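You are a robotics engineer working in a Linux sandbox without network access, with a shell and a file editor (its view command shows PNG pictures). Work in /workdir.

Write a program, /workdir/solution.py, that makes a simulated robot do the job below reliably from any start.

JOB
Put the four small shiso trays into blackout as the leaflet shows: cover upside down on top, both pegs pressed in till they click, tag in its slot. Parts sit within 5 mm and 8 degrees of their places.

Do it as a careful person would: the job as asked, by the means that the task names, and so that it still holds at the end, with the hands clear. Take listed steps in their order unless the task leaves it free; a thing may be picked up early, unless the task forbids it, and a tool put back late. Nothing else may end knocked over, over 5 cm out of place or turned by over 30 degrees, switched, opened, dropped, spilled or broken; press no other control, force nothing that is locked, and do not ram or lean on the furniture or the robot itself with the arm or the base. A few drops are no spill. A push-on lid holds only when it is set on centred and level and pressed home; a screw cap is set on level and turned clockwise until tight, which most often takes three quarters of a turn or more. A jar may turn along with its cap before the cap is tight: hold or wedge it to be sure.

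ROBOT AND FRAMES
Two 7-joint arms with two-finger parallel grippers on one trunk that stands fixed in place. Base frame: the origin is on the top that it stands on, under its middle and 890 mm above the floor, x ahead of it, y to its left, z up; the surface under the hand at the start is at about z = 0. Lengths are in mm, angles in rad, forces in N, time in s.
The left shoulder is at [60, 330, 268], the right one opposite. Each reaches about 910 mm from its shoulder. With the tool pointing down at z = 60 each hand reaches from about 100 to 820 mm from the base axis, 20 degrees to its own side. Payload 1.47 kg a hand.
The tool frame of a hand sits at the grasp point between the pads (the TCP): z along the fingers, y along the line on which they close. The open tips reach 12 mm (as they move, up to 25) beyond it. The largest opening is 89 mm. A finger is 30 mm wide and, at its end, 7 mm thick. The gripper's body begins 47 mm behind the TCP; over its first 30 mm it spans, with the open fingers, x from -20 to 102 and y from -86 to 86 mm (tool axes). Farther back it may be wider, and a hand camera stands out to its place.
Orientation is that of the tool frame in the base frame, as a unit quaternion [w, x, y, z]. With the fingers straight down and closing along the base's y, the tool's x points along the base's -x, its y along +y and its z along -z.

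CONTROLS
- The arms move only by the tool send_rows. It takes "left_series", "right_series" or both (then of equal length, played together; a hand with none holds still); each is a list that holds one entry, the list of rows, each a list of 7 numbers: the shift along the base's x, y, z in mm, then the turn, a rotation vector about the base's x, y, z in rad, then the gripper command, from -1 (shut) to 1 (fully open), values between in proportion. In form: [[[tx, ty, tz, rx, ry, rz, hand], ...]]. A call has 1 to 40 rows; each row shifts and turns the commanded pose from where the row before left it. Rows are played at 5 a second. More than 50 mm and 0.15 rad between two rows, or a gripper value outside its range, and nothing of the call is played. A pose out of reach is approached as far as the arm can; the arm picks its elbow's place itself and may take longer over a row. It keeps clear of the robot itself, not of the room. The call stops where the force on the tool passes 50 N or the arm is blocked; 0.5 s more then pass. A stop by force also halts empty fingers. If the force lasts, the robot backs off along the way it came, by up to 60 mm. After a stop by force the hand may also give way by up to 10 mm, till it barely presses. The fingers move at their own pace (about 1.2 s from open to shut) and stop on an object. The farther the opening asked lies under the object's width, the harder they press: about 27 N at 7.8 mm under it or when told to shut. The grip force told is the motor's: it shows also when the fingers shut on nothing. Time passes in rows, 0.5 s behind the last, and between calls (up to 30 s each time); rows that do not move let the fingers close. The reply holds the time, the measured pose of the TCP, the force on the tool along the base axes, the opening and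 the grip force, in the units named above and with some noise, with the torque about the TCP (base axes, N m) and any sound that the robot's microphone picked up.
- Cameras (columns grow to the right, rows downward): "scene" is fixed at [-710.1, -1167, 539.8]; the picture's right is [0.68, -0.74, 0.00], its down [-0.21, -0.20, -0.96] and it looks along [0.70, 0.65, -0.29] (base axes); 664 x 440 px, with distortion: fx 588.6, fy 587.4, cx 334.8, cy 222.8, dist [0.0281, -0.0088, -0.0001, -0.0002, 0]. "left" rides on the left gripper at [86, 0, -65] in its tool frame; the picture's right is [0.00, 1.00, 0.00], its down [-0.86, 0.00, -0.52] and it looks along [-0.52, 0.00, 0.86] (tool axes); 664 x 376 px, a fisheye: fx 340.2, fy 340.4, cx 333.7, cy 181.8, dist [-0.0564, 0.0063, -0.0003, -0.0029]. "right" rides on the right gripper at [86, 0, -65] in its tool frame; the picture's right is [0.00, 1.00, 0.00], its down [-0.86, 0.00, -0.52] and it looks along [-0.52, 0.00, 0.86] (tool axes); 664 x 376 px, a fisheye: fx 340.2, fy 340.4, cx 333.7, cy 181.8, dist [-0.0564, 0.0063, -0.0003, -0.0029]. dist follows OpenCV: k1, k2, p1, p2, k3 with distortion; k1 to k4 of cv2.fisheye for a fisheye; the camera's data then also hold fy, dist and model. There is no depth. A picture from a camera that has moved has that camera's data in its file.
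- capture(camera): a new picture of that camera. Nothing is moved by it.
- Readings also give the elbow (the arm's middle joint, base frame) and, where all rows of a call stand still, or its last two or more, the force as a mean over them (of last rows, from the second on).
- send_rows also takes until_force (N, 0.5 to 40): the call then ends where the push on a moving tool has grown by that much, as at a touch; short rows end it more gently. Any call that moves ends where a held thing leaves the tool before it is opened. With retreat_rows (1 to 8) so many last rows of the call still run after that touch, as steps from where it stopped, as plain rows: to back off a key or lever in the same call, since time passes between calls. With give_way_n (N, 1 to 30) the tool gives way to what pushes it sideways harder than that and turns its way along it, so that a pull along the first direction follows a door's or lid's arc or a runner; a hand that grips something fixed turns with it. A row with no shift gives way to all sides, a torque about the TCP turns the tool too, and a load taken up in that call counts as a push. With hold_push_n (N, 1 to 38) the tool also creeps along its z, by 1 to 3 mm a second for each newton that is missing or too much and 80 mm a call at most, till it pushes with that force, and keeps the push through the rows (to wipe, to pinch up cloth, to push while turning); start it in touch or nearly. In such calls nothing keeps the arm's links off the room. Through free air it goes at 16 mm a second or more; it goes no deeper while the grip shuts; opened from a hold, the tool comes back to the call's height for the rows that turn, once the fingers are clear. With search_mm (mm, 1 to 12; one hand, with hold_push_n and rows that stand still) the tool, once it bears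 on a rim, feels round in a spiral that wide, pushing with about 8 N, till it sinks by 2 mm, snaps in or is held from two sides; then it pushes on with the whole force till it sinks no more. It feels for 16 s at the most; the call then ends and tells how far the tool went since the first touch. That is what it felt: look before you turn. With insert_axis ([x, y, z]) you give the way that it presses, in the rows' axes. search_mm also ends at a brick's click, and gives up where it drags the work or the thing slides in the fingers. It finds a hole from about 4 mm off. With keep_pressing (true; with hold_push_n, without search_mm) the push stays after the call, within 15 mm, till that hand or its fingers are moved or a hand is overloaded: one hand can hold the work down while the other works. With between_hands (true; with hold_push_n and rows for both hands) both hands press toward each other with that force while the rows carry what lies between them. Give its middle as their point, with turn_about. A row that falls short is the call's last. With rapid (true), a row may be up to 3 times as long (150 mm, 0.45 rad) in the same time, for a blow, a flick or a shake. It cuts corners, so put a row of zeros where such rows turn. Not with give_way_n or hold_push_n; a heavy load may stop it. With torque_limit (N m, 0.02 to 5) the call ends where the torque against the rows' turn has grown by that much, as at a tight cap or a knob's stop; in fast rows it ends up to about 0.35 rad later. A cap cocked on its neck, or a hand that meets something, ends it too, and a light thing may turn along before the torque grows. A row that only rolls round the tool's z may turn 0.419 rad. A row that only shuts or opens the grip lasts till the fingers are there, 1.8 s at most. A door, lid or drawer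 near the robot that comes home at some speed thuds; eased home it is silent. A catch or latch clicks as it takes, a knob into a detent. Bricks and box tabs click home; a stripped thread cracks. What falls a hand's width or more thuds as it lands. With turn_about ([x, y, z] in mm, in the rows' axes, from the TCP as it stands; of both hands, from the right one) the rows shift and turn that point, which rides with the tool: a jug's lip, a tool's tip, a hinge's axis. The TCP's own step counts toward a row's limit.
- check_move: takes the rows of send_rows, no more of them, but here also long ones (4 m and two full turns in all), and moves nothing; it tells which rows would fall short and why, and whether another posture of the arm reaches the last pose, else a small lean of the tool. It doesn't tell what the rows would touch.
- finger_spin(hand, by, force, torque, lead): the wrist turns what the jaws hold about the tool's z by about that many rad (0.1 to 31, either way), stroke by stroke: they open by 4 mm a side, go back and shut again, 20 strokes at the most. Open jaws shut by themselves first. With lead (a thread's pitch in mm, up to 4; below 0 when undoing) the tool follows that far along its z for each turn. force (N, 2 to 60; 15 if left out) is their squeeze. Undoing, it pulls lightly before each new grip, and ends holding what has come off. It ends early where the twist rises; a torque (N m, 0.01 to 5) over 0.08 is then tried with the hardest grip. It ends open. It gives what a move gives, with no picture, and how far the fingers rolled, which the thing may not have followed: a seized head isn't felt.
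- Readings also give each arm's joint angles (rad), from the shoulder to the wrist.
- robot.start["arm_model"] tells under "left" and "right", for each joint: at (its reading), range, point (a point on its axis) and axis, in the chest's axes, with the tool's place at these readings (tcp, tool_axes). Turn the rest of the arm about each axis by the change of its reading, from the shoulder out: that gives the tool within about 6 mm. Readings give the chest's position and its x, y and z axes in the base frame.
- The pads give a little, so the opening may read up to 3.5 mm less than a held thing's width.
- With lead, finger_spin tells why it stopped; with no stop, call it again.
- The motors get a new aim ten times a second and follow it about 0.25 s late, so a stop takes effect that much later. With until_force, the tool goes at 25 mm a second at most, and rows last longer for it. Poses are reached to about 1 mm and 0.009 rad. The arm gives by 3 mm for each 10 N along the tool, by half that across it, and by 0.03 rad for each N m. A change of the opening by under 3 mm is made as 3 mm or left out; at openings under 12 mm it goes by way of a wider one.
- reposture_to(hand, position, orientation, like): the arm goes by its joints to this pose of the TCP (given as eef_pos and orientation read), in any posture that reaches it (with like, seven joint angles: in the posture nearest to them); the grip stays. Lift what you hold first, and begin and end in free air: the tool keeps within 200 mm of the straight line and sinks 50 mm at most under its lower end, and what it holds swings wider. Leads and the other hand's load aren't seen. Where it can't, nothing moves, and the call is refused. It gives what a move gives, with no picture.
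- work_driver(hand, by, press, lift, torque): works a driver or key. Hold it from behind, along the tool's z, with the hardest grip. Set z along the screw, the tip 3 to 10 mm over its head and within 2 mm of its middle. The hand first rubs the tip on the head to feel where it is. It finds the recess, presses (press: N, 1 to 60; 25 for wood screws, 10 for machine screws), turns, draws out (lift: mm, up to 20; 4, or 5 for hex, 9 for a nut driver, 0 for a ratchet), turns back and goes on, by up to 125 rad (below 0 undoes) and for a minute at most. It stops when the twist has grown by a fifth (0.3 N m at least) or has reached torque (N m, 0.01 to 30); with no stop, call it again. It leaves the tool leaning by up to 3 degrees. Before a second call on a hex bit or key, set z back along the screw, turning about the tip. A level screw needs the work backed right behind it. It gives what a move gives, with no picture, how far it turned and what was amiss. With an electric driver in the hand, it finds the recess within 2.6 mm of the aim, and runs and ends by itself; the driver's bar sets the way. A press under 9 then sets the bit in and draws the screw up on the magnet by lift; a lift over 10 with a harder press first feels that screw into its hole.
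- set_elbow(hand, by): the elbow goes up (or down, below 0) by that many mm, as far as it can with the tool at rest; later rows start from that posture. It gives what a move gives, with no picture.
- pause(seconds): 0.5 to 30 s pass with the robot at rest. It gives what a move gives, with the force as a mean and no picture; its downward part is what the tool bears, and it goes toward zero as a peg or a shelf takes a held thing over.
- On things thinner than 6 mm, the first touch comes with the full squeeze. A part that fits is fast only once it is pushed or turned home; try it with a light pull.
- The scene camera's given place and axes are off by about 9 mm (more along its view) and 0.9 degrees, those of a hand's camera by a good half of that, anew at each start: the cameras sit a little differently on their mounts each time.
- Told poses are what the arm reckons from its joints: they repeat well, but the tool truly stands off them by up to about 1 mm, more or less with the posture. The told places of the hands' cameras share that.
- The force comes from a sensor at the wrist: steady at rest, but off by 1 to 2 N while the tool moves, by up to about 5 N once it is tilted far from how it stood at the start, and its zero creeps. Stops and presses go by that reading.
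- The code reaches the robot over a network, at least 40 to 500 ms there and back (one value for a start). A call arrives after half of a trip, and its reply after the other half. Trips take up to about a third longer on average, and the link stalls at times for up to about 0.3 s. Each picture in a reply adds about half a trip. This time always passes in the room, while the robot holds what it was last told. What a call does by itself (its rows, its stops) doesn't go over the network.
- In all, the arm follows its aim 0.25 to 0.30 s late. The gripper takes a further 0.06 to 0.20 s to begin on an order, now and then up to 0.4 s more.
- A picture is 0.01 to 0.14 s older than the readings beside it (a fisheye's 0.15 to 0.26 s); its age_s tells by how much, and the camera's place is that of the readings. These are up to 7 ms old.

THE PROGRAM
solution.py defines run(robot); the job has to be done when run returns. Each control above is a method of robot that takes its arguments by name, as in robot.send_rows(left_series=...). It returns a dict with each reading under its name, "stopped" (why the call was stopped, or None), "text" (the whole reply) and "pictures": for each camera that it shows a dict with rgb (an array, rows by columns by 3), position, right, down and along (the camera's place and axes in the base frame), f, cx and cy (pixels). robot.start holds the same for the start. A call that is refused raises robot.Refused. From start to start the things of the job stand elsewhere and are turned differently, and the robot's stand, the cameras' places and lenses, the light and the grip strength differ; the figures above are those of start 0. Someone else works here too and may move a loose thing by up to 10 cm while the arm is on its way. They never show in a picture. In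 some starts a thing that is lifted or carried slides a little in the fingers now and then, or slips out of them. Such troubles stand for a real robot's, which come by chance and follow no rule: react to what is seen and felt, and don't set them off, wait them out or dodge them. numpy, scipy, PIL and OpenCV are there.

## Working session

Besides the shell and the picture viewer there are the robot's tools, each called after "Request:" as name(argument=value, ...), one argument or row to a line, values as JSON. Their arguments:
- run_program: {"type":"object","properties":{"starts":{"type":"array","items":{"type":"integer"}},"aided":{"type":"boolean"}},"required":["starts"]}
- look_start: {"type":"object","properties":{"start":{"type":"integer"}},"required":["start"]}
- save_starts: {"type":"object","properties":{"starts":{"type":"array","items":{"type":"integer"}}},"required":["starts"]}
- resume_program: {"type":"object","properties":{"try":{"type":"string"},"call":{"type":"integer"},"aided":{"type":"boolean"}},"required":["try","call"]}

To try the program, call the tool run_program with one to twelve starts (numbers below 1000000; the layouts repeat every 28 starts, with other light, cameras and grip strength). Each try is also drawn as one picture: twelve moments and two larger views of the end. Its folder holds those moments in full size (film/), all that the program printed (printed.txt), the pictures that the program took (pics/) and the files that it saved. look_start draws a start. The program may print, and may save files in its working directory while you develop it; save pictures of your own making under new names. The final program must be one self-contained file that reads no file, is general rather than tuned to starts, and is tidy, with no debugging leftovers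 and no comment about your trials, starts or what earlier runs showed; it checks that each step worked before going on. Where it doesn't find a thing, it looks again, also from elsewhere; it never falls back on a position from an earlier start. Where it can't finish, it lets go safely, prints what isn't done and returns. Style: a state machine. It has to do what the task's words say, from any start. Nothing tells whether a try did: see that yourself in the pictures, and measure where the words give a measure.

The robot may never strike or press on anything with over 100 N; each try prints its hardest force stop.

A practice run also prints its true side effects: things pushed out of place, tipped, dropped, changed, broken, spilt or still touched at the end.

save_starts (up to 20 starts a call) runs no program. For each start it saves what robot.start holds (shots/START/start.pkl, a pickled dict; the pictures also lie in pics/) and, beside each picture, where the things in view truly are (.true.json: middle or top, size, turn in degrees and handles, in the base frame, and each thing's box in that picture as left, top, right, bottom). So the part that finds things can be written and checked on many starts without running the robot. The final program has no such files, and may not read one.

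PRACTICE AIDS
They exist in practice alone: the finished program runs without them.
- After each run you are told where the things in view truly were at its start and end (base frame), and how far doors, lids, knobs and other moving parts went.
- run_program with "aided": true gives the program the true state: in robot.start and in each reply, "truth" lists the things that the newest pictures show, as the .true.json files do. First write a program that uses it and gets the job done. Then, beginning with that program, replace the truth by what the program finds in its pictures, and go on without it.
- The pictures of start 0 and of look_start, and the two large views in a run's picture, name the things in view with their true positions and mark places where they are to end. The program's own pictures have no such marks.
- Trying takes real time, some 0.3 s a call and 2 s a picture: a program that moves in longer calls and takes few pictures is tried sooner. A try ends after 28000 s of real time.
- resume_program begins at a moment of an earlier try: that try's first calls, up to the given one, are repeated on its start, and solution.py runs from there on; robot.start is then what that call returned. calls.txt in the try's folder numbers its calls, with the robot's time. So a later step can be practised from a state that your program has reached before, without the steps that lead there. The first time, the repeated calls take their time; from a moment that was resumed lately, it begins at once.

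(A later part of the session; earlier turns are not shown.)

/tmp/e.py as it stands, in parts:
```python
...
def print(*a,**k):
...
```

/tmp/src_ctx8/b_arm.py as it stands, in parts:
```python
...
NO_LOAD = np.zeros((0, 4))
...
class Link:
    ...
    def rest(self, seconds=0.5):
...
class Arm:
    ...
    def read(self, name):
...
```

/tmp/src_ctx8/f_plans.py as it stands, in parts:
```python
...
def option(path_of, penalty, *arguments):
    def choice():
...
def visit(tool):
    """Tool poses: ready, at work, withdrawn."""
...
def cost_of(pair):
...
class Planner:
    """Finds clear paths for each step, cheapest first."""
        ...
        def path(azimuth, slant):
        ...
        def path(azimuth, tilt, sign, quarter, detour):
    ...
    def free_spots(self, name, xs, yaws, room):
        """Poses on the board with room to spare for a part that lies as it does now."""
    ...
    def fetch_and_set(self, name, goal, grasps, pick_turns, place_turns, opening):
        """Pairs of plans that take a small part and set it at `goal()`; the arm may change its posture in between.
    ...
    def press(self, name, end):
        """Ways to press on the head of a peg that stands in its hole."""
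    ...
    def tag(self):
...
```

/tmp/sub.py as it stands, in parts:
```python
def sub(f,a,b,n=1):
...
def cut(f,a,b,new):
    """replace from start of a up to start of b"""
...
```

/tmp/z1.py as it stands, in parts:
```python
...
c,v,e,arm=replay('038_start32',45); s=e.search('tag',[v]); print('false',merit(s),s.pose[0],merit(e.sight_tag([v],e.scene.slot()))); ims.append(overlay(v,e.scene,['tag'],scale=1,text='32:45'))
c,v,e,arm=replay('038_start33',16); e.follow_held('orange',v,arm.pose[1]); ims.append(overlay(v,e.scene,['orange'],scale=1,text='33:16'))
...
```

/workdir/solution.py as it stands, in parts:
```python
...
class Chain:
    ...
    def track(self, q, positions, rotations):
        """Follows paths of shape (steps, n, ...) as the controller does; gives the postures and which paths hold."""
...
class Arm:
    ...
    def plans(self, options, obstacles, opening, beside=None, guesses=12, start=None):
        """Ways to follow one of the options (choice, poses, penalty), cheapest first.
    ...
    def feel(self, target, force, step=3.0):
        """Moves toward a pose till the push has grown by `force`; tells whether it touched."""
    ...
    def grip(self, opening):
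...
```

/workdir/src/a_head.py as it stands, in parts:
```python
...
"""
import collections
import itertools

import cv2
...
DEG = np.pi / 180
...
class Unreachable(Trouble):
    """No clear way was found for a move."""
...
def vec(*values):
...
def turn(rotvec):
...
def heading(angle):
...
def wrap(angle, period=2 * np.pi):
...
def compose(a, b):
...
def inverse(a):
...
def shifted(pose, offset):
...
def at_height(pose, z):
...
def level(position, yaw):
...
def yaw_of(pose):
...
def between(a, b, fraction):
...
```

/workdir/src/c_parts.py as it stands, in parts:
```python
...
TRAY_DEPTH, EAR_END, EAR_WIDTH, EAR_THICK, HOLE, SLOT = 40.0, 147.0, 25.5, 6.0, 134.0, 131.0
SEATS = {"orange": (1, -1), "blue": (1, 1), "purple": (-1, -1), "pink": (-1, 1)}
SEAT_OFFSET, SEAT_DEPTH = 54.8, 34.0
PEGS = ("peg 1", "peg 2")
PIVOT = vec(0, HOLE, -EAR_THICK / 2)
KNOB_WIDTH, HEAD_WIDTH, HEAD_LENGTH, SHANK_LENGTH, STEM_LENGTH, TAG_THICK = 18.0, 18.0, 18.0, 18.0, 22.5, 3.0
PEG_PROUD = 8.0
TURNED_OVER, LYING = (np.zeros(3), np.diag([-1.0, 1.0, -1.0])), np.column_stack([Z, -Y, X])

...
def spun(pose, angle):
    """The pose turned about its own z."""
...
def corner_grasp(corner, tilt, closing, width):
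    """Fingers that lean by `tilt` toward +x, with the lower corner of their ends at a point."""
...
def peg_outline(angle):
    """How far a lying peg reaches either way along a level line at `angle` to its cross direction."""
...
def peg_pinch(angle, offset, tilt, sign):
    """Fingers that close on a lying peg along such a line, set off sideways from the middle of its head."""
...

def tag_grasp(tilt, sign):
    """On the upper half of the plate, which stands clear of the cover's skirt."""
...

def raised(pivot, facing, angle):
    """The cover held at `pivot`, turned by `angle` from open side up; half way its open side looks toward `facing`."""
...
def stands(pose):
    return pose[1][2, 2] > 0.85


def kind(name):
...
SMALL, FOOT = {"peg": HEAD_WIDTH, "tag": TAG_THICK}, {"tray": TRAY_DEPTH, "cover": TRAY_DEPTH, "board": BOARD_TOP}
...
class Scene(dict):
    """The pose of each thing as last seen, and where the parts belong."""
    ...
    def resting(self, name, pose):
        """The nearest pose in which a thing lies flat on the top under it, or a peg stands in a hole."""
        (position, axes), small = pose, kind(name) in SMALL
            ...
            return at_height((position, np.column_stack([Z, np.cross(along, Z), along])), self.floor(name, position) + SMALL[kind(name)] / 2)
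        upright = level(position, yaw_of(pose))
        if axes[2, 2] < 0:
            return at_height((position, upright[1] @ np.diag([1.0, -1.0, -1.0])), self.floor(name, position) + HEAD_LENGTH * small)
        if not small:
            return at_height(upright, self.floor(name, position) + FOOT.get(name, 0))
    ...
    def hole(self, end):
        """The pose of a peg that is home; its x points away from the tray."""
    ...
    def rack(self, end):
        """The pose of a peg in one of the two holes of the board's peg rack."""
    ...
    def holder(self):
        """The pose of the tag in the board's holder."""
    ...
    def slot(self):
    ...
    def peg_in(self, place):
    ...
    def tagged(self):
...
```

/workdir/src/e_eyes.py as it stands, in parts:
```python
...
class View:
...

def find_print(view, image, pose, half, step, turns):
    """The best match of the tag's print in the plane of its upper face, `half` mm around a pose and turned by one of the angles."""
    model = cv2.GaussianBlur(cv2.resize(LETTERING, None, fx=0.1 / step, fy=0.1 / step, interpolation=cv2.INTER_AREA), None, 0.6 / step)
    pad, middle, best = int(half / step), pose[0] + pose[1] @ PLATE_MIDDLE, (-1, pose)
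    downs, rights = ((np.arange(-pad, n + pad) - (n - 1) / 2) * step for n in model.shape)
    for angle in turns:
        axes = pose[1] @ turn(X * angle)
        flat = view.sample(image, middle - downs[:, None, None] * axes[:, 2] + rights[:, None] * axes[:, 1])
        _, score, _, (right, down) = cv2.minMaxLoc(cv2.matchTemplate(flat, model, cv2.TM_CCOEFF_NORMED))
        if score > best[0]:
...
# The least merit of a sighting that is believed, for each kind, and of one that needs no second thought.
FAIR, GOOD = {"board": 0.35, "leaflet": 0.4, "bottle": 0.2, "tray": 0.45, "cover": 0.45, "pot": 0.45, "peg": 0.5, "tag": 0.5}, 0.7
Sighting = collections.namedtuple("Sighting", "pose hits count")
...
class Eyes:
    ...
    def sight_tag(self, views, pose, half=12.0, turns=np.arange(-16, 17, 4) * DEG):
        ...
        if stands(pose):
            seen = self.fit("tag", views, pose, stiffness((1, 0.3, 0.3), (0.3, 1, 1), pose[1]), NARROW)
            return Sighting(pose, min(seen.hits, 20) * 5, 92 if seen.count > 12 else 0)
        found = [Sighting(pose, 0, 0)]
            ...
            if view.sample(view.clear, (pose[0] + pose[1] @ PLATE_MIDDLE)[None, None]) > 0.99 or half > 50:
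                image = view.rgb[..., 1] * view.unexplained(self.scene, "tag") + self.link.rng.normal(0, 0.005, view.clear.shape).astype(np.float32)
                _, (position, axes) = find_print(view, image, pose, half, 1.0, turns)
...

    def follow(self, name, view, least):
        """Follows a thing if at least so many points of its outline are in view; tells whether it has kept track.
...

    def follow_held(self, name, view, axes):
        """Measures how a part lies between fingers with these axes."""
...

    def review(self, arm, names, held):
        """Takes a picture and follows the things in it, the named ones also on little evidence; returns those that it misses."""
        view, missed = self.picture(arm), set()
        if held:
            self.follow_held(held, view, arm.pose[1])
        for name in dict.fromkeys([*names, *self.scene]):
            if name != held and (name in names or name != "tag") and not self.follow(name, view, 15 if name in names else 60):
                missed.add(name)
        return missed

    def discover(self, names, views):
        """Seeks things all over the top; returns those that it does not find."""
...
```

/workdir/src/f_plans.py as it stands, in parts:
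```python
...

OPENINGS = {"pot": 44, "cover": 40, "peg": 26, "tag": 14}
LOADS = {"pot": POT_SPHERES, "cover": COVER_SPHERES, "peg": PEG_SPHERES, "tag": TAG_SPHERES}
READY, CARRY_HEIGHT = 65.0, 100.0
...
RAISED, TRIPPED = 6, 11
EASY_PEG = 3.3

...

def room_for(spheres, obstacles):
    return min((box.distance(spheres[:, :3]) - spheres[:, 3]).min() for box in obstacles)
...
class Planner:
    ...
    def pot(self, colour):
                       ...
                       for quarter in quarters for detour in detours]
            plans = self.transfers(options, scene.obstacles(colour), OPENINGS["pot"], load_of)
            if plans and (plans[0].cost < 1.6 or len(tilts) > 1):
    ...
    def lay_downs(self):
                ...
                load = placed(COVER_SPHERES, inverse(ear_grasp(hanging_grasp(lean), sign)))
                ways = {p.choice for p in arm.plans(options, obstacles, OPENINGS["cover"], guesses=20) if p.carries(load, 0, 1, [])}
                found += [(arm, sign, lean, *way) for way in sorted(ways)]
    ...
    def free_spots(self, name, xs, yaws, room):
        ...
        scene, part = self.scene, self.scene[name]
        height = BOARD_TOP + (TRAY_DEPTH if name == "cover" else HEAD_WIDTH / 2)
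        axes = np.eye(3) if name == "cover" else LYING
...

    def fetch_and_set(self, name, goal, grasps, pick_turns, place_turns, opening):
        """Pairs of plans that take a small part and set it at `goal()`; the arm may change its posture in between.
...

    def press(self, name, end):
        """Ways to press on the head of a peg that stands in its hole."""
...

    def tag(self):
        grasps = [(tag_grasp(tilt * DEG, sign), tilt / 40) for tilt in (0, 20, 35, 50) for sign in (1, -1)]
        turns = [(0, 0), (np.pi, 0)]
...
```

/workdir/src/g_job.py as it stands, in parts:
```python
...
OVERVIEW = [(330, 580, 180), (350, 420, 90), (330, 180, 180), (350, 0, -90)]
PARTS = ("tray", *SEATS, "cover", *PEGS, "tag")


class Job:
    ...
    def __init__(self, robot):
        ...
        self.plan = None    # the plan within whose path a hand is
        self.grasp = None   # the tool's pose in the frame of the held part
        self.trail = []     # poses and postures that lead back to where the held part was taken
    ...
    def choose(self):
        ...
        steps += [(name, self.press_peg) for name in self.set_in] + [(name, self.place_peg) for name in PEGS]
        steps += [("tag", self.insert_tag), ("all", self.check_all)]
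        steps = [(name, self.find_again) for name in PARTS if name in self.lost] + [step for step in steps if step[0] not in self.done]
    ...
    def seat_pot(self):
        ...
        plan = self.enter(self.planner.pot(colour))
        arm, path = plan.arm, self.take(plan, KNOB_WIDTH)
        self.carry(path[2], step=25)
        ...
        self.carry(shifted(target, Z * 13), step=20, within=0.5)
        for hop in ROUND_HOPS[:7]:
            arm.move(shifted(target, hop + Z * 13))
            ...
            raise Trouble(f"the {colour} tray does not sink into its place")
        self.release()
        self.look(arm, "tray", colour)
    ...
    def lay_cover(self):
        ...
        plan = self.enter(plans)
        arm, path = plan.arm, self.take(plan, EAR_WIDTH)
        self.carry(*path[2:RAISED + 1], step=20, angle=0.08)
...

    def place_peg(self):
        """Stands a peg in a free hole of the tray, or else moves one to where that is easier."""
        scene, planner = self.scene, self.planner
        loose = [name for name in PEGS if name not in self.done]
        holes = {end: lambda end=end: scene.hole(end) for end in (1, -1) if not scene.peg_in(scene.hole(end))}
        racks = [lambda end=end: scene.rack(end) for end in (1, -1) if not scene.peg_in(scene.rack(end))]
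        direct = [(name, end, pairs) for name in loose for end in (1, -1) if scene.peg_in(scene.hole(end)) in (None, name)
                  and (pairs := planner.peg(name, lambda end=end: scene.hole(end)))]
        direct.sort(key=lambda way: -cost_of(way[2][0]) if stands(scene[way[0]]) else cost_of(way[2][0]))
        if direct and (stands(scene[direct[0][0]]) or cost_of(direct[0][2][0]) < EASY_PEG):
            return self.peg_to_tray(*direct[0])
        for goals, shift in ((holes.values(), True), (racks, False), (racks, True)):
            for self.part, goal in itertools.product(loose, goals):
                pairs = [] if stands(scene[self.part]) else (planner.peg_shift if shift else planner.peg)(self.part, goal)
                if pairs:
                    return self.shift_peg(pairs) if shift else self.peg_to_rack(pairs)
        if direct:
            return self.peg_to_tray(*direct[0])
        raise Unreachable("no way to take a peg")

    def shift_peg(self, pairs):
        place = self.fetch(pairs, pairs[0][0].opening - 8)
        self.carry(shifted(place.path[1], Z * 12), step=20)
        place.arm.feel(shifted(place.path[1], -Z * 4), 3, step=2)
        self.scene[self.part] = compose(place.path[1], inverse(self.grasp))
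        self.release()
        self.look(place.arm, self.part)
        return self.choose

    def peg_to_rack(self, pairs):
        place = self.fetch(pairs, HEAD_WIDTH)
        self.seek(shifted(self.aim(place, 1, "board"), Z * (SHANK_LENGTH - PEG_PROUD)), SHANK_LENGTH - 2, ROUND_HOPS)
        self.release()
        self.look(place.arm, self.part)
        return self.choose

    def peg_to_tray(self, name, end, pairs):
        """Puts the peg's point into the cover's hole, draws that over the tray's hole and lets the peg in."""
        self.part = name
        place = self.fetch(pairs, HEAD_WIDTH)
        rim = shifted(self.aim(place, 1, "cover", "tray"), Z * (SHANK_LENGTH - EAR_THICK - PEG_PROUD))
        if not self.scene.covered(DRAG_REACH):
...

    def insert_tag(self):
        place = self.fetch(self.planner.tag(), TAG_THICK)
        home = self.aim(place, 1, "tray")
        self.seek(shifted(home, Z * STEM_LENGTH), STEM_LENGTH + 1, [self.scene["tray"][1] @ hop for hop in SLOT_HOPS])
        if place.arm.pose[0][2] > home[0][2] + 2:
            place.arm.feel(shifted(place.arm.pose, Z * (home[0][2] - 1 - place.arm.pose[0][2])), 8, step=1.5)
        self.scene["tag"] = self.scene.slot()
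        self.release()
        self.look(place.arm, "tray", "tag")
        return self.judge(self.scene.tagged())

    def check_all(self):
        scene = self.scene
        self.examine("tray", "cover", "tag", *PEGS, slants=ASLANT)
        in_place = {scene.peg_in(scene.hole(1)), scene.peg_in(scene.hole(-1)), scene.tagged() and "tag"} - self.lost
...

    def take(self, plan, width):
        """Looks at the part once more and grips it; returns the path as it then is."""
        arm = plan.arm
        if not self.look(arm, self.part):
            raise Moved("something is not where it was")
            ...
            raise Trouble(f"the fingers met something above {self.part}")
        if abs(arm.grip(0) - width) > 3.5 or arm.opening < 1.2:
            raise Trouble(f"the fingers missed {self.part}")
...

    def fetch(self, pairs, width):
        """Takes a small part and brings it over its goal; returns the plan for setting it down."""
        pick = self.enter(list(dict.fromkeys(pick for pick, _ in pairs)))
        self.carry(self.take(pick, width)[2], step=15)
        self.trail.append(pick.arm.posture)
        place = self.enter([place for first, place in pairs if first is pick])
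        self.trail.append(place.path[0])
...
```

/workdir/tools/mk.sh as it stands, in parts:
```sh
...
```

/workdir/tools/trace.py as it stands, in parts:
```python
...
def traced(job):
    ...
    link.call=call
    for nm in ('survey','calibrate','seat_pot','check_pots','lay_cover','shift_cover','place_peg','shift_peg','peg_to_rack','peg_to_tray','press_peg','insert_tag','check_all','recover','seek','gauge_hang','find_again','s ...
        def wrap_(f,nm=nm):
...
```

View /workdir/view/m.png

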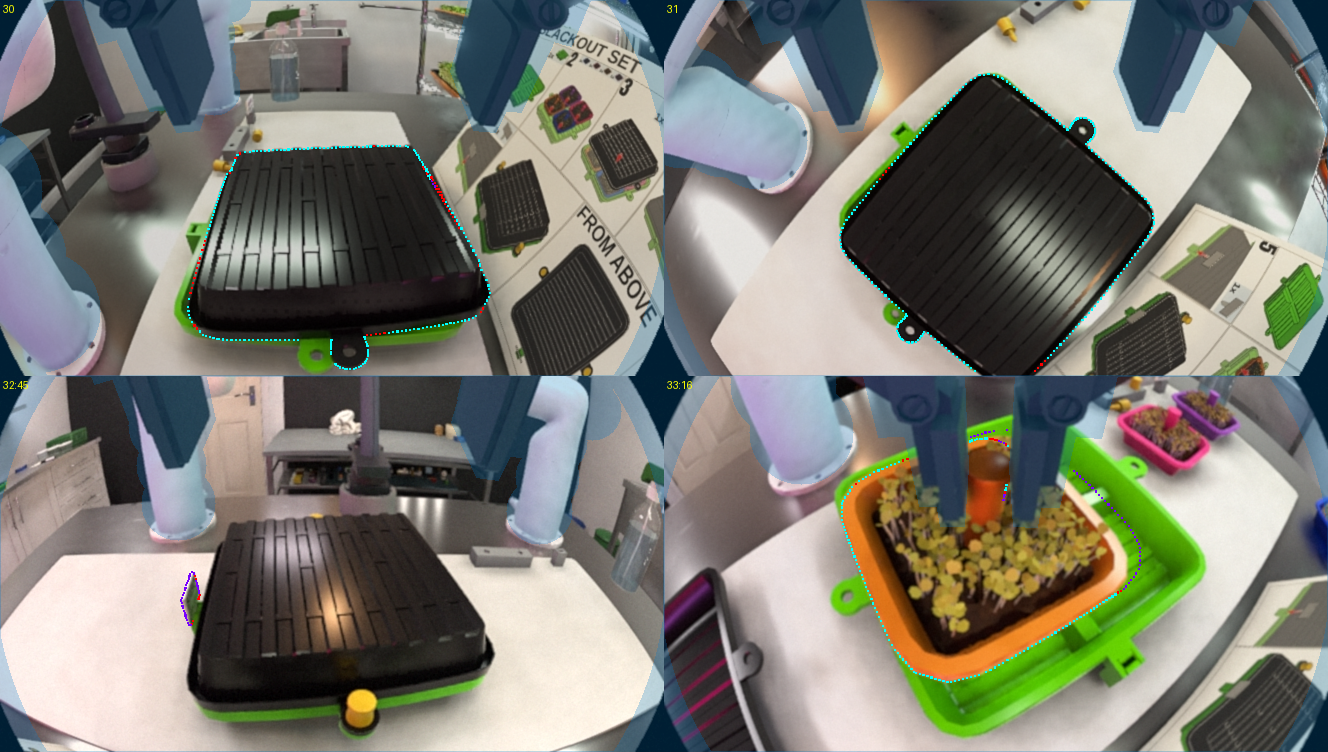

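```bash
cd /workdir && cat > /tmp/z2.py <<'E'
exec(open('/workdir/tools/vis.py').read())
ims=[]
for run,ns in(('036_start7',(45,46,47,48,51)),('036_start9',(49,50,51,52,53,54,55))):
    sc,m=pickle.load(open(f'/tmp/found_{run}.pkl','rb'))
    for n in ns:
        c,p,arm=load(run,n); v=View(p,arm,m); e=Eyes(arm.link,Scene(c['prior'])); e.mounts=m
        t=[t for t in c['truth'] if 'crop tag' in t['name']][0]; best=[]
        for s in(90,-90):
            a=heading((t['yaw']+s)*DEG); pose=(vec(*t['centre'])-a*25-Z*.5,np.column_stack([Z,np.cross(a,Z),a])); best.append(e.sight_tag([v],pose))
        s=max(best,key=merit); e.scene['tag']=s.pose; u=v.project(s.pose[0])
        print(run,n,[round(merit(b),2) for b in best],u,round(np.linalg.norm(v.pose[0]-s.pose[0])),(s.pose[0]+s.pose[1][:,2]*25-t['centre']).round(1))
        if 0<u[0]<664 and 0<u[1]<376: ims.append(zoom(v,e.scene,'tag',half=45,scale=3,draw=False,text=f'{run[-2:]} {n}'))
montage(ims,5,'/workdir/view/m.png')
E
python3 /tmp/z2.py
```

```text
036_start7 45 [0.0, 0.0] [238.24 -12.59] 391 [ 0.   0.  -0.5]
036_start7 46 [0.95, 0.46] [381.91  87.33] 171 [-0.2  0.8 -0.5]
036_start7 47 [0.83, 0.41] [313.82 110.48] 301 [ 0.3  1.  -0.5]
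036_start7 48 [0.96, 0.51] [283.63 143.92] 183 [ 0.3  0.5 -0.5]
036_start7 51 [0.92, 0.57] [299.92 129.44] 301 [ 0.2  0.7 -0.5]
036_start9 49 [0.0, 0.0] [177.19 415.82] 437 [ 0.   0.  -0.5]
036_start9 50 [0.0, 0.0] [412.59 504.37] 433 [ 0.   0.  -0.5]
036_start9 51 [0.0, 0.0] [406.4  447.05] 437 [ 0.   0.  -0.5]
036_start9 52 [0.0, 0.0] [412.36 504.11] 433 [ 0.   0.  -0.5]
036_start9 53 [0.0, 0.0] [405.08 447.2 ] 437 [ 0.   0.  -0.5]
036_start9 54 [0.0, 0.0] [411.42 503.52] 433 [ 0.   0.  -0.5]
036_start9 55 [0.0, 0.0] [407.34 446.63] 437 [ 0.   0.  -0.5]
```

View /workdir/view/m.png

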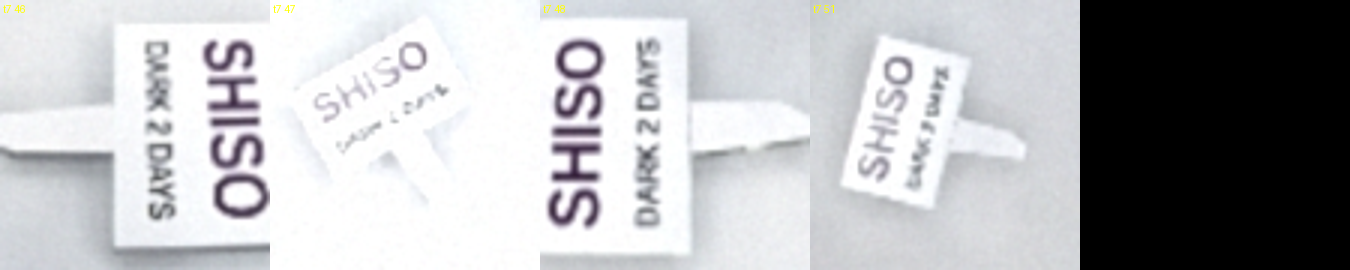

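```bash
cd /workdir && python3 - <<'E'
import pickle,glob,numpy as np,os
for d,key in (('033_start3','shiso'),('036_start12','shiso'),('036_start6','shiso'),('036_start9','shiso'),('036_start7','shiso'),('036_start7','rim peg')):
    known=[]; line=[]
    for f in sorted(glob.glob(f'/workdir/runs/{d}/cap_*.pkl'))[:41]:
        c=pickle.load(open(f,'rb')); n=int(f[-7:-4])
        for t in c['truth']:
            if key in t['name'] and t['centre'][2]<42:
                p=np.array(t['centre']); k=[q for q in known if np.linalg.norm(q[0]-p)<8]
                if k: k[0][2]=n
                else: known.append([p,n,n,c['names']])
    print(d,[(q[0][:2].tolist(),q[1],q[2],q[3]) for q in known])
E
```

```text
033_start3 [([285.0, 215.0], 1, 22, ()), ([423.0, 55.0], 1, 15, ()), ([285.0, 55.0], 1, 25, ()), ([463.0, 320.0], 1, 17, ()), ([552.0, 345.0], 18, 19, ('blue',))]
036_start12 [([281.0, 271.0], 1, 23, ()), ([416.0, 128.0], 1, 17, ()), ([278.0, 131.0], 1, 26, ()), ([476.0, 282.0], 1, 20, ()), ([348.0, 196.0], 27, 28, ('pink',))]
036_start6 [([285.0, 295.0], 1, 21, ()), ([467.0, 177.0], 1, 15, ()), ([285.0, 155.0], 1, 24, ()), ([472.0, 336.0], 1, 18, ()), ([366.0, 120.0], 25, 26, ('pink',))]
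036_start9 [([285.0, 195.0], 1, 23, ()), ([423.0, 55.0], 1, 17, ()), ([285.0, 55.0], 1, 26, ()), ([545.0, 220.0], 1, 20, ())]
036_start7 [([290.0, 517.0], 1, 23, ()), ([417.0, 347.0], 1, 15, ()), ([279.0, 351.0], 1, 26, ()), ([474.0, 543.0], 1, 18, ()), ([490.0, 565.0], 19, 20, ('blue',))]
036_start7 [([183.0, 413.0], 1, 33, ()), ([192.0, 254.0], 1, 38, ()), ([246.0, 283.0], 39, 40, ('peg 2',))]
```

```bash
cd /workdir && cat > /tmp/e3.py <<'E'
exec(open('/tmp/sub.py').read())
# ---- parts
sub('c_parts.py','''KNOB_WIDTH, HEAD_WIDTH, HEAD_LENGTH, SHANK_LENGTH, STEM_LENGTH, TAG_THICK = 18.0, 18.0, 18.0, 18.0, 22.5, 3.0
PEG_PROUD = 8.0
''','''KNOB_WIDTH, HEAD_WIDTH, HEAD_LENGTH, SHANK_LENGTH, PEG_PROUD = 18.0, 18.0, 18.0, 18.0, 8.0
TAG_WIDTH, TAG_THICK, STEM_LENGTH = 46.0, 3.0, 22.5
''')
sub('c_parts.py','def tag_grasp(tilt, sign):','def standing_tag_grasp(tilt, sign):')
sub('c_parts.py','''def raised(pivot''','''def lying_tag_grasp(tilt, sign):
    """Across the plate's edges when its x points up, with the fingers leaning toward its upper end, or away from that if `tilt` is negative."""
    ground = spun((vec(-TAG_THICK / 2, 0, 37), LYING), np.pi * (tilt < 0))
    return compose(ground, corner_grasp(vec(0 if tilt else 15, 0, 0.2), abs(tilt), Y * sign, TAG_WIDTH))


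def raised(pivot''')
sub('c_parts.py','''    return pose[1][2, 2] > 0.85
''','''    return pose[1][2, 2] > 0.5
''')
sub('c_parts.py','''        upright = level(position, yaw_of(pose))
''','''        upright = level(position, yaw_of(pose))
        if name == "tag":
            return min(self.holder(), self.slot(), key=lambda place: np.linalg.norm(place[0] - position))
''')
sub('c_parts.py','''or a peg stands in a hole."""''','''or a small one stands in its hole."""''')
# ---- eyes
sub('e_eyes.py','''def find_print(view, image, pose, half, step, turns):''','''def find_print(view, image, pose, half, step, turns):''')
sub('e_eyes.py','''    for angle in turns:
        axes = pose[1] @ turn(X * angle)
        flat = view.sample(image, middle - downs[:, None, None] * axes[:, 2] + rights[:, None] * axes[:, 1])
''','''    grain = np.random.default_rng(0).normal(0, 0.008, (len(downs), len(rights))).astype(np.float32)
    for angle in turns:
        axes = pose[1] @ turn(X * angle)
        flat = view.sample(image, middle - downs[:, None, None] * axes[:, 2] + rights[:, None] * axes[:, 1]) + grain
''')
sub('e_eyes.py','''and turned by one of the angles."""''','''and turned by one of the angles.

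    Some grain keeps blank areas from matching."""''')
sub('e_eyes.py',''' + self.link.rng.normal(0, 0.005, view.clear.shape).astype(np.float32)''','')
sub('e_eyes.py','''            seen = self.fit("tag", views, pose, stiffness((1, 0.3, 0.3), (0.3, 1, 1), pose[1]), NARROW)
            return Sighting(pose, min(seen.hits, 20) * 5, 92 if seen.count > 12 else 0)''','''            pose = self.scene.resting("tag", pose)
            seen = self.fit("tag", views, pose, stiffness((1, 0.3, 0.3), (0.3, 1, 1), pose[1]), NARROW)
            return Sighting(pose, min(seen.hits, 15) * 4.6, 92 if seen.count > 12 else 0)''')
sub('e_eyes.py','"peg": 0.5, "tag": 0.5}, 0.7','"peg": 0.5, "tag": 0.65}, 0.7')
cut('e_eyes.py','    def follow(self, name','    def follow_held','''    def follow(self, name, view):
        """Measures a thing anew if it is in view; tells whether it has kept track.

        It takes clear signs to give up the place at which the thing was last seen."""
        pose, seen = self.scene[name], self.glance(name, view)
        if seen.count < 15:
            return True
        rivals = (lambda: self.sight(name, [view], pose), lambda: self.search(name, [view], pose[0][:2], (130, 130)))
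        for rival in rivals if name in PARTS and not (name == "tag" and stands(pose)) else ():
            if merit(seen) < GOOD:
                other = rival()
                seen = other if worth(other) > 1.3 * worth(seen) + 5 and merit(other) > FAIR[kind(name)] else seen
        if name == "tray":
            seen = seen._replace(pose=spun(seen.pose, np.round(wrap(yaw_of(pose) - yaw_of(seen.pose)) / np.pi) * np.pi))
        return self.accept(name, seen) or merit(seen) > FAIR[kind(name)] / 2

    def glance(self, name, view):
        """The best sighting of a thing very near its last place."""
        pose = self.scene[name]
        return self.sight_tag([view], pose) if name == "tag" else self.fit(name, [view], pose, self.flat(name, pose) + STEADY, NARROW)

''')
cut('e_eyes.py','    def review(self','    def discover','''    def review(self, arm, names, held):
        """Takes a picture, measures the held part and the named things and checks the other parts; returns those that it misses."""
        view = self.picture(arm)
        if held:
            self.follow_held(held, view, arm.pose[1])
        missed = {name for name in names if not self.follow(name, view)}
        others = {name: self.glance(name, view) for name in self.scene if name in PARTS and name not in (*names, held, "tag")}
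        return missed | {name for name, seen in others.items() if seen.count > 60 and merit(seen) < 0.15}

''')
sub('g_job.py','''PARTS = ("tray", *SEATS, "cover", *PEGS, "tag")
''','')
sub('c_parts.py','''PEGS = ("peg 1", "peg 2")
''','''PEGS = ("peg 1", "peg 2")
PARTS = ("tray", *SEATS, "cover", *PEGS, "tag")
''')
# ---- plans
sub('f_plans.py','''OPENINGS = {"pot": 44, "cover": 40, "peg": 26, "tag": 14}
''','''# By how much the fingers open wider than what they are to grip.
PLAY = {"pot": 26, "cover": 14.5, "peg": 8, "tag": 11}
POT_OPENING, EAR_OPENING = KNOB_WIDTH + PLAY["pot"], EAR_WIDTH + PLAY["cover"]
''')
sub('f_plans.py','OPENINGS["pot"]','POT_OPENING',0); sub('f_plans.py','OPENINGS["cover"]','EAR_OPENING',0)
sub('f_plans.py','EASY_PEG = 3.3','EASY = 3.3')
sub('f_plans.py','''(TRAY_DEPTH if name == "cover" else HEAD_WIDTH / 2)''','''(TRAY_DEPTH if name == "cover" else SMALL[kind(name)] / 2)''')
cut('f_plans.py','    def fetch_and_set(','    def press(','''    def fetch_and_set(self, name, goal, grasps, width, pick_turns=((0, 0),), place_turns=((0, 0),)):
        """Pairs of plans that take a small part and set it at `goal()`; the arm may change its posture in between.

        `grasps` are pairs (grasp, penalty); the turns are pairs (angle about the part's z, penalty)."""
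        def fetch(k, angle):
            return visit(compose(spun(self.scene[name], angle), grasps[k][0]))

        def deliver(k, angle):
            return visit(compose(spun(goal(), angle), grasps[k][0]))

        obstacles, opening, pairs = self.scene.obstacles(name, "ears"), width + PLAY[kind(name)], []
        for arm in self.arms:
            options = [option(fetch, cost + grasps[k][1], k, angle) for k in range(len(grasps)) for angle, cost in pick_turns]
            picks = arm.plans(options, obstacles, opening)
            for k in {p.choice.arguments[0] for p in picks}:
                places = arm.plans([option(deliver, cost, k, angle) for angle, cost in place_turns], obstacles, opening)
                pairs += itertools.product(cheapest((p for p in picks if p.choice.arguments[0] == k), 3), cheapest(places, 3))
        return sorted(pairs, key=cost_of)

    def upright(self, name, goal):
        """Ways to stand a peg or the tag in the hole where it has the pose `goal()` once it is home."""
        def grasps(grasp, tilts, penalty):
            return [(grasp(tilt * DEG, sign), tilt * penalty) for tilt in tilts for sign in (1, -1)]

        standing = stands(self.scene[name])
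        if name == "tag":
            turns = [(0, 0), (np.pi, 0)]
            if standing:
                return self.fetch_and_set(name, goal, grasps(standing_tag_grasp, (0, 20, 35, 50), 1 / 40), TAG_THICK, turns, turns)
            return self.fetch_and_set(name, goal, grasps(lying_tag_grasp, (32, 45, 56), 0), TAG_WIDTH, place_turns=turns)
        ways = grasps(standing_peg_grasp, (0, 22, 45), 1 / 30) if standing else grasps(lying_peg_grasp, (32, 45), 0)
        pick_turns = [(angle * DEG, 0) for angle in (range(0, 360, 30) if standing else [0])]
        place_turns = [(angle * DEG, abs(angle) / 80) for angle in range(-120, 121, 20)]
        return self.fetch_and_set(name, lambda: shifted(goal(), Z * PEG_PROUD), ways, HEAD_WIDTH, pick_turns, place_turns)

    def shift(self, name, goal):
        """Ways to move a lying peg or tag to a place from which it can be stood at `goal()`."""
        spots = self.free_spots(name, (-50, 30), np.arange(0, 360, 90) * DEG, 70)
        spots.sort(key=lambda spot: np.linalg.norm(spot[0] - goal()[0]) + np.linalg.norm(spot[0] - self.scene[name][0]) / 2)
        onward = ((spot, Planner(self.link, Scene(self.scene, **{name: spot})).upright(name, goal)) for spot in spots[:32])
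        for spot in cheapest((spot for spot, pairs in onward if pairs and cost_of(pairs[0]) < EASY - 0.3), 1):
            pairs = []
            for grasps, width in tag_pinches() if name == "tag" else peg_pinches():
                pairs += self.fetch_and_set(name, lambda: spot, grasps, width)
                if pairs and min(map(cost_of, pairs)) < EASY:
                    break
            return sorted(pairs, key=cost_of)
        return []

''')
cut('f_plans.py','\n    def tag(self):',None,'')
sub('f_plans.py','''def room_for(''','''def peg_pinches():
    """Sets of (grasp, penalty) by which a lying peg is moved as it lies, each with the width that it grips; the plainest first."""
    for tilt, angle in itertools.product(vec(0, 25, 45) * DEG, vec(0, 90, 20, -20, 75, 105, 40, -40) * DEG):
        offsets = (0, -6, 6, -11, 11) if tilt == 0 else (0, -3, 3)
        yield [(peg_pinch(angle + half, offset, tilt, sign), abs(offset) / 25 + abs(np.sin(2 * angle)))
               for offset in offsets for sign in (1, -1) for half in ((0, np.pi) if tilt else (0,))], np.ptp(peg_outline(angle))


def tag_pinches():
    for tilts in ((0,), (20, -20), (40, -40)):
        yield [(lying_tag_grasp(tilt * DEG, sign), 0) for tilt in tilts for sign in (1, -1)], TAG_WIDTH


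def room_for(''')
# ---- job
cut('g_job.py','        for hop in ROUND_HOPS[:7]:','        self.release()','''        arm.feel(shifted(target, -Z * 3), 3, step=2)
        self.scene[colour] = compose(arm.pose, inverse(self.grasp))
''')
sub('g_job.py','self.take(plan, KNOB_WIDTH)','self.take(plan)'); sub('g_job.py','self.take(plan, EAR_WIDTH)','self.take(plan)',0)
cut('g_job.py','    def place_peg(self):','        rim = shifted(self.aim(place, 1, "cover"','''    def place_peg(self):
        scene, loose = self.scene, [name for name in PEGS if name not in self.done]
        holes, racks = ([(name, functools.partial(place, end)) for name in loose for end in (1, -1) if scene.peg_in(place(end)) in (None, name)]
                        for place in (scene.hole, scene.rack))
        return self.stand_up(holes, self.peg_to_tray, racks, self.peg_to_rack)

    def place_tag(self):
        return self.stand_up([("tag", self.scene.slot)], self.insert_tag, [("tag", self.scene.holder)], self.insert_tag)

    def stand_up(self, goals, to_goal, rests, to_rest):
        """Chooses how a small part gets to its goal: straight, or by way of another spot on the board or of the place in which it is kept.

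        Goals and rests are pairs (part, function that gives the pose); of standing parts, the one that is harder to place goes first."""
        scene, planner = self.scene, self.planner
        direct = [(name, pairs) for name, goal in goals if (pairs := planner.upright(name, goal))]
        direct.sort(key=lambda way: -cost_of(way[1][0]) if stands(scene[way[0]]) else cost_of(way[1][0]))
        if not direct or not stands(scene[direct[0][0]]) and cost_of(direct[0][1][0]) > EASY:
            for places, ways, state in ((goals, planner.shift, self.shift_part), (rests, planner.upright, to_rest), (rests, planner.shift, self.shift_part)):
                for self.part, place in places:
                    self.pairs = [] if stands(scene[self.part]) else ways(self.part, place)
                    if self.pairs:
                        return state
        if not direct:
            raise Unreachable(f"no way to take {self.part}")
        self.part, self.pairs = direct[0]
        return to_goal

    def shift_part(self):
        place = self.fetch()
        self.carry(shifted(place.path[1], Z * 12), step=20)
        place.arm.feel(shifted(place.path[1], -Z * 4), 3, step=2)
        self.scene[self.part] = compose(place.path[1], inverse(self.grasp))
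        self.release()
        self.look(place.arm, self.part)
        return self.choose

    def peg_to_rack(self):
        place = self.fetch()
        self.seek(shifted(self.aim(place, 1, "board"), Z * (SHANK_LENGTH - PEG_PROUD)), SHANK_LENGTH - 2, ROUND_HOPS)
        self.release()
        self.look(place.arm, self.part)
        return self.choose

    def peg_to_tray(self):
        """Puts the peg's point into the cover's hole, draws that over the tray's hole and lets the peg in."""
        name, place = self.part, self.fetch()
        end = min((1, -1), key=lambda end: np.linalg.norm(self.scene.hole(end)[0] - place.path[1][0]))
''')
cut('g_job.py','    def insert_tag(self):','    def check_all','''    def insert_tag(self):
        """Lets the tag into the tray's slot, or into its holder on the way there."""
        place = self.fetch()
        arm, home = place.arm, self.aim(place, 1, "tray", "board")
        self.seek(shifted(home, Z * STEM_LENGTH), STEM_LENGTH + 1, [self.scene["tag"][1] @ hop for hop in SLOT_HOPS])
        if arm.pose[0][2] > home[0][2] + 2:
            arm.feel(at_height(arm.pose, home[0][2] - 1), 8, step=1.5)
        self.scene["tag"] = self.scene.resting("tag", self.scene["tag"])
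        self.release()
        self.look(arm, "tray", "tag")
        return self.judge(self.scene.tagged())

''')
sub('g_job.py','("tag", self.insert_tag), ("all"','("tag", self.place_tag), ("all"')
sub('g_job.py','''self.examine("tray", "cover", "tag", *PEGS, slants=ASLANT)''','''self.examine("cover", "tray", *PEGS, slants=ASLANT)''')
sub('g_job.py','''        self.grasp = None ''','''        self.pairs = []     # the ways to take a small part and set it down
        self.grasp = None ''')
sub('g_job.py','def take(self, plan, width):','def take(self, plan):')
sub('g_job.py','if abs(arm.grip(0) - width) > 3.5','if abs(arm.grip(0) - plan.opening + PLAY[kind(self.part)]) > 3.5')
sub('g_job.py','''if not self.look(arm, self.part):''','''if not self.look(arm, *["board"] * (self.part == "tag"), self.part):''')
sub('g_job.py','def fetch(self, pairs, width):','def fetch(self):')
sub('g_job.py','for pick, _ in pairs)))','for pick, _ in self.pairs)))'); sub('g_job.py','self.take(pick, width)','self.take(pick)'); sub('g_job.py','for first, place in pairs if','for first, place in self.pairs if')
sub('a_head.py','import collections\n','import collections\nimport functools\n')
sub('/workdir/tools/trace.py',"'shift_peg',","'shift_part','place_tag',")
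E
python3 /tmp/e3.py; tools/mk.sh tools/trace.py tools/trace_eyes.py; python3 -m pyflakes solution.py 2>/dev/null | head; sed -i 's/for run in(.036_start7.,.036_start9.):/for run in("036_start7",):/' /tmp/z1.py; python3 - <<'E'
s=open('/tmp/z1.py').read(); i=s.index('ims=[]'); j=s.index('for run in("036')
open('/tmp/z1.py','w').write(s[:i]+"c,v,e,arm=replay('038_start32',45); s=e.search('tag',[v]); print('false',merit(s),s.pose[0])\n"+s[j:])
E
python3 /tmp/z1.py; grep -n "insert_tag\|left the tool" runs/036_start7/printed.txt | head -3; grep -n "left the tool" runs/036_start7/calls.txt | cut -c1-200 | head -3; head -3 runs/036_start7/calls.txt | cut -c1-200
```

```text
false 0.5260504484176636 [286.62 -94.28  89.5 ]
036_start7 44 0.69 [181.7 497.4  37. ] 0 ([185.0, 498.0, 37.0], -91.0, 0) 229 0.4
036_start7 45 0.47 [ 52.3 398.4   1.5] -86 ([301.0, 298.0, 10.0], -150.0, 90) 374 0.7
036_start7 46 0.45 [403.9 357.6   9.5] 120 ([301.0, 298.0, 10.0], -150.0, 90) 259 0.1
036_start7 47 0.82 [301.5 298.9   9.5] -60 ([301.0, 298.0, 10.0], -150.0, 90) 301 0.6
036_start7 48 0.95 [301.5 298.5   9.5] -60 ([301.0, 298.0, 10.0], -150.0, 90) 183 0.2
036_start7 49 0.81 [301.1 298.4   9.5] -59 ([301.0, 298.0, 10.0], -150.0, 90) 300 0.6
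036_start7 50 0.93 [301.4 298.7   9.5] -60 ([301.0, 298.0, 10.0], -150.0, 90) 184 0.2
036_start7 51 0.92 [301.  298.6   9.5] -59 ([301.0, 298.0, 10.0], -150.0, 90) 301 0.7
036_start7 52 0.94 [301.2 298.3   9.5] -60 ([301.0, 298.0, 10.0], -150.0, 90) 183 0.2
1:seat_pot: Slipped: stopped in row 5 (left hand): the held thing left the tool; the commanded pose is now the m
3:place_peg: Slipped: stopped (right hand): the held thing left the tool; the commanded pose is now the measured
4:insert_tag: Slipped: stopped (left hand): the held thing left the tool; the commanded pose is now the measured
1 1.2 s send_rows
2 2.5 s send_rows
3 4.5 s reposture_to
```

```bash
cd /workdir && cat > tools/exp_drop.py <<'E'

def drop(job,name,rng):
    sc=job.scene
    for _ in range(20):
        a=sc.holder()[0] if name=='tag' else sc.rack(1)[0]; b=sc.slot()[0] if name=='tag' else sc.hole(rng.choice([1,-1]))[0]
        p=a+(b-a)*rng.uniform(0,1)+rng.normal(0,30,3)+X*30; p[2]=rng.uniform(105,150)
        goal=(p,turn(Z*rng.uniform(0,6.28))@turn(rng.normal(0,.1,3)))
        job.part=name; job.pairs=job.planner.upright(name,lambda:goal)
        if job.pairs: break
    else: return False
    place=job.fetch(); job.carry(place.path[1]); place.arm.grip(40); place.arm.load=NO_LOAD; job.trail=[]
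    sc[name]=goal; job.lost.add(name); job.done-={name,'all'}; job.tries.clear(); job.link.rest(1)
    r=job.link.robot.capture(camera='scene')
    print('DROP',name,p.round().tolist(),[(t['centre'],t['yaw'],t['tilt']) for t in r.get('truth',[]) if ('crop tag' if name=='tag' else 'rim peg') in t['name']])
    return True
def run(robot):
    job=traced(Job(robot)); job.run(); rng=np.random.default_rng(int(abs(job.scene['tray'][0][1])*100))
    job.raise_hands=job.choose
    for i in range(5):
        if 'tag' not in job.done: break
        try:
            if not drop(job,'tag',rng): break
        except Trouble as e:
            print('drop failed',e); job.lost.add('tag'); job.done-={'tag','all'}; job.trail=[]
        job.run()
E
tools/mk.sh tools/trace.py tools/trace_eyes.py tools/exp_drop.py
```

```text
(no output)
```

Request:
run_program(
  starts=[35,36,37],
  aided=true,
)

```text
start 35: the program ran to its end; ended at 1086 s after 737 calls; force stops 0; side effects: none; picture: runs/039_start35/film.png
truly, at the start (base frame, mm): square watering tray middle [261.0, 65.0, 28.0], turned -166.0 degrees; small shiso tray middle [290.0, 517.0, 40.0], turned -100.0 degrees; small shiso tray middle [417.0, 347.0, 40.0], turned -1.0 degrees; small shiso tray middle [279.0, 351.0, 40.0], turned 90.0 degrees; small shiso tray middle [474.0, 543.0, 40.0], turned -31.0 degrees; square cover tray middle [287.0, -300.0, 28.0], turned -97.0 degrees; crop tag middle [185.0, 498.0, 37.0], turned -91.0 degrees; rim peg middle [183.0, 413.0, 29.0], turned -91.0 degrees; rim peg middle [192.0, 254.0, 17.0], turned 109.0 degrees; misting bottle trigger middle [269.0, 658.0, 184.0], turned to -0.0 degrees (shut 0.0, open 20.0); misting bottle middle [239.0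, 663.0, 114.0], turned 170.0 degrees; blackout leaflet middle [595.0, 100.0, 133.0], turned -90.0 degrees; tray work board middle [313.0, 95.0, 17.0], turned -91.0 degrees
truly, at the end (base frame, mm): square watering tray middle [261.0, 65.0, 28.0], turned -166.0 degrees; square cover tray middle [263.0, 57.0, 68.0], turned -166.0 degrees; crop tag middle [203.0, 265.0, 31.0], turned 67.0 degrees; rim peg middle [133.0, 24.0, 55.0], turned 131.0 degrees; rim peg middle [393.0, 90.0, 54.0], turned 23.0 degrees; misting bottle trigger middle [269.0, 658.0, 184.0], turned to -0.0 degrees (shut 0.0, open 20.0); misting bottle middle [239.0, 663.0, 114.0], turned 170.0 degrees
truly, parts that move: misting bottle trigger turns from 0 (shut) to 20 (open) degrees: -0 at the start, -0 to -0 on the way, -0 at the end
The blackout set is complete.
DROP tag [232.0, 242.0, 109.0] [([203.0, 265.0, 31.0], 67.0, 90)]
insert_tag: something is not where it was
insert_tag: something is not where it was
insert_tag: something is not where it was
insert_tag: something is not where it was
insert_tag: something is not where it was
insert_tag: something is not where it was
insert_tag: something is not where it was
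insert_tag: something is not where it was
insert_tag: something is not where it was
Not done: tag

start 36: the program crashed; ended at 398 s after 235 calls; force stops 0; side effects: none; picture: runs/039_start36/film.png
truly, at the start (base frame, mm): square watering tray middle [324.0, -214.0, 28.0], turned -90.0 degrees; small shiso tray middle [314.0, 197.0, 40.0], turned -88.0 degrees; small shiso tray middle [415.0, 21.0, 40.0], turned 0.0 degrees; small shiso tray middle [277.0, 21.0, 40.0], turned 91.0 degrees; small shiso tray middle [467.0, 221.0, 40.0], turned 92.0 degrees; square cover tray middle [318.0, -603.0, 28.0], turned -75.0 degrees; crop tag middle [179.0, 166.0, 37.0], turned -90.0 degrees; rim peg middle [208.0, 42.0, 17.0], turned -177.0 degrees; rim peg middle [191.0, -12.0, 17.0], turned -62.0 degrees; misting bottle trigger middle [269.0, 358.0, 184.0], turned to -0.0 degrees (shut 0.0, open 20.0); blackout leaflet middle [597.0, -290.0, 133.0], turned -89.0 degrees; tray work board middle [318.0, -234.0, 17.0], turned -90.0 degrees; misting bottle middle [239.0, 363.0, 114.0], turned 170.0 degrees
truly, at the end (base frame, mm): square watering tray middle [324.0, -214.0, 28.0], turned -90.0 degrees; small shiso tray middle [388.0, -159.0, 46.0], turned -89.0 degrees; small shiso tray middle [279.0, -160.0, 46.0], turned 0.0 degrees; small shiso tray middle [388.0, -269.0, 46.0], turned 90.0 degrees; small shiso tray middle [279.0, -270.0, 46.0], turned 90.0 degrees; square cover tray middle [344.0, -604.0, 28.0], turned -156.0 degrees; crop tag middle [179.0, 166.0, 37.0], turned -90.0 degrees; rim peg middle [208.0, 42.0, 17.0], turned -177.0 degrees; rim peg middle [191.0, -12.0, 17.0], turned -62.0 degrees
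truly, parts that move: misting bottle trigger turns from 0 (shut) to 20 (open) degrees: -0 at the start, -0 to -0 on the way, -0 at the end
lay_cover: stopped in row 19 (right hand): the held thing left the tool; the commanded pose is now the measure
Traceback (most recent call last):
  File "solution.py", line 2136, in run
    job=traced(Job(robot)); job.run(); rng=np.random.default_rng(int(abs(job.scene['tray'][0][1])*100))
                            ~~~~~~~^^
  File "solution.py", line 1627, in run
    state = state()
  File "solution.py", line 2075, in g
    r=f(*a,**k)
  File "solution.py", line 1691, in find_again
    seen = eyes.search(name, views, place[:2], (260, 260))
  File "solution.py", line 1193, in search
    found.append(self.sight(name, views, self.scene[name]))
                 ~~~~~~~~~~^^^^^^^^^^^^^^^^^^^^^^^^^^^^^^^
  File "solution.py", line 1157, in sight
    flat = self.fit(name, views, rest, self.flat(name, rest), reaches)
  File "solution.py", line 1143, in fit
    adjust(trial, views, {name: (pose, firmness)}, reaches)
    ~~~~~~^^^^^^^^^^^^^^^^^^^^^^^^^^^^^^^^^^^^^^^^^^^^^^^^^
  File "solution.py", line 1027, in adjust
    rates, offsets, strengths = np.vstack(rates), np.concatenate(offsets), np.concatenate(strengths)
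                                ~~~~~~~~~^^^^^^^
ValueError: need at least one array to concatenate

start 37: the program ran to its end; ended at 619 s after 427 calls; force stops 0; side effects: none; picture: runs/039_start37/film.png
truly, at the start (base frame, mm): square watering tray middle [331.0, -180.0, 28.0], turned -90.0 degrees; small shiso tray middle [285.0, 195.0, 40.0], turned -91.0 degrees; small shiso tray middle [423.0, 55.0, 40.0], turned 0.0 degrees; small shiso tray middle [285.0, 55.0, 40.0], turned 91.0 degrees; small shiso tray middle [545.0, 220.0, 32.0], turned 85.0 degrees; square cover tray middle [259.0, -502.0, 28.0], turned -179.0 degrees; crop tag middle [187.0, 200.0, 37.0], turned -90.0 degrees; rim peg middle [187.0, 56.0, 29.0], turned 15.0 degrees; rim peg middle [170.0, -84.0, 17.0], turned -179.0 degrees; misting bottle trigger middle [269.0, 358.0, 184.0], turned to -0.0 degrees (shut 0.0, open 20.0); misting bottle middle [239.0, 363.0, 114.0], turned 170.0 degrees; tray work board middle [325.0, -200.0, 17.0], turned -90.0 degrees; blackout leaflet middle [595.0, -200.0, 133.0], turned -90.0 degrees
truly, at the end (base frame, mm): square watering tray middle [331.0, -179.0, 28.0], turned -90.0 degrees; square cover tray middle [331.0, -179.0, 68.0], turned -94.0 degrees; crop tag middle [187.0, 200.0, 37.0], turned -90.0 degrees; rim peg middle [340.0, -314.0, 54.0], turned -83.0 degrees; rim peg middle [340.0, -45.0, 54.0], turned 84.0 degrees; misting bottle trigger middle [269.0, 358.0, 184.0], turned to -0.0 degrees (shut 0.0, open 20.0); misting bottle middle [239.0, 363.0, 114.0], turned 170.0 degrees
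truly, parts that move: misting bottle trigger turns from 0 (shut) to 20 (open) degrees: -0 at the start, -0 to -0 on the way, -0 at the end
place_tag: no way to take tag
place_tag: no way to take tag
place_tag: no way to take tag
place_tag: no way to take tag
place_tag: no way to take tag
place_tag: no way to take tag
place_tag: no way to take tag
place_tag: no way to take tag
place_tag: no way to take tag
Not done: tag
```

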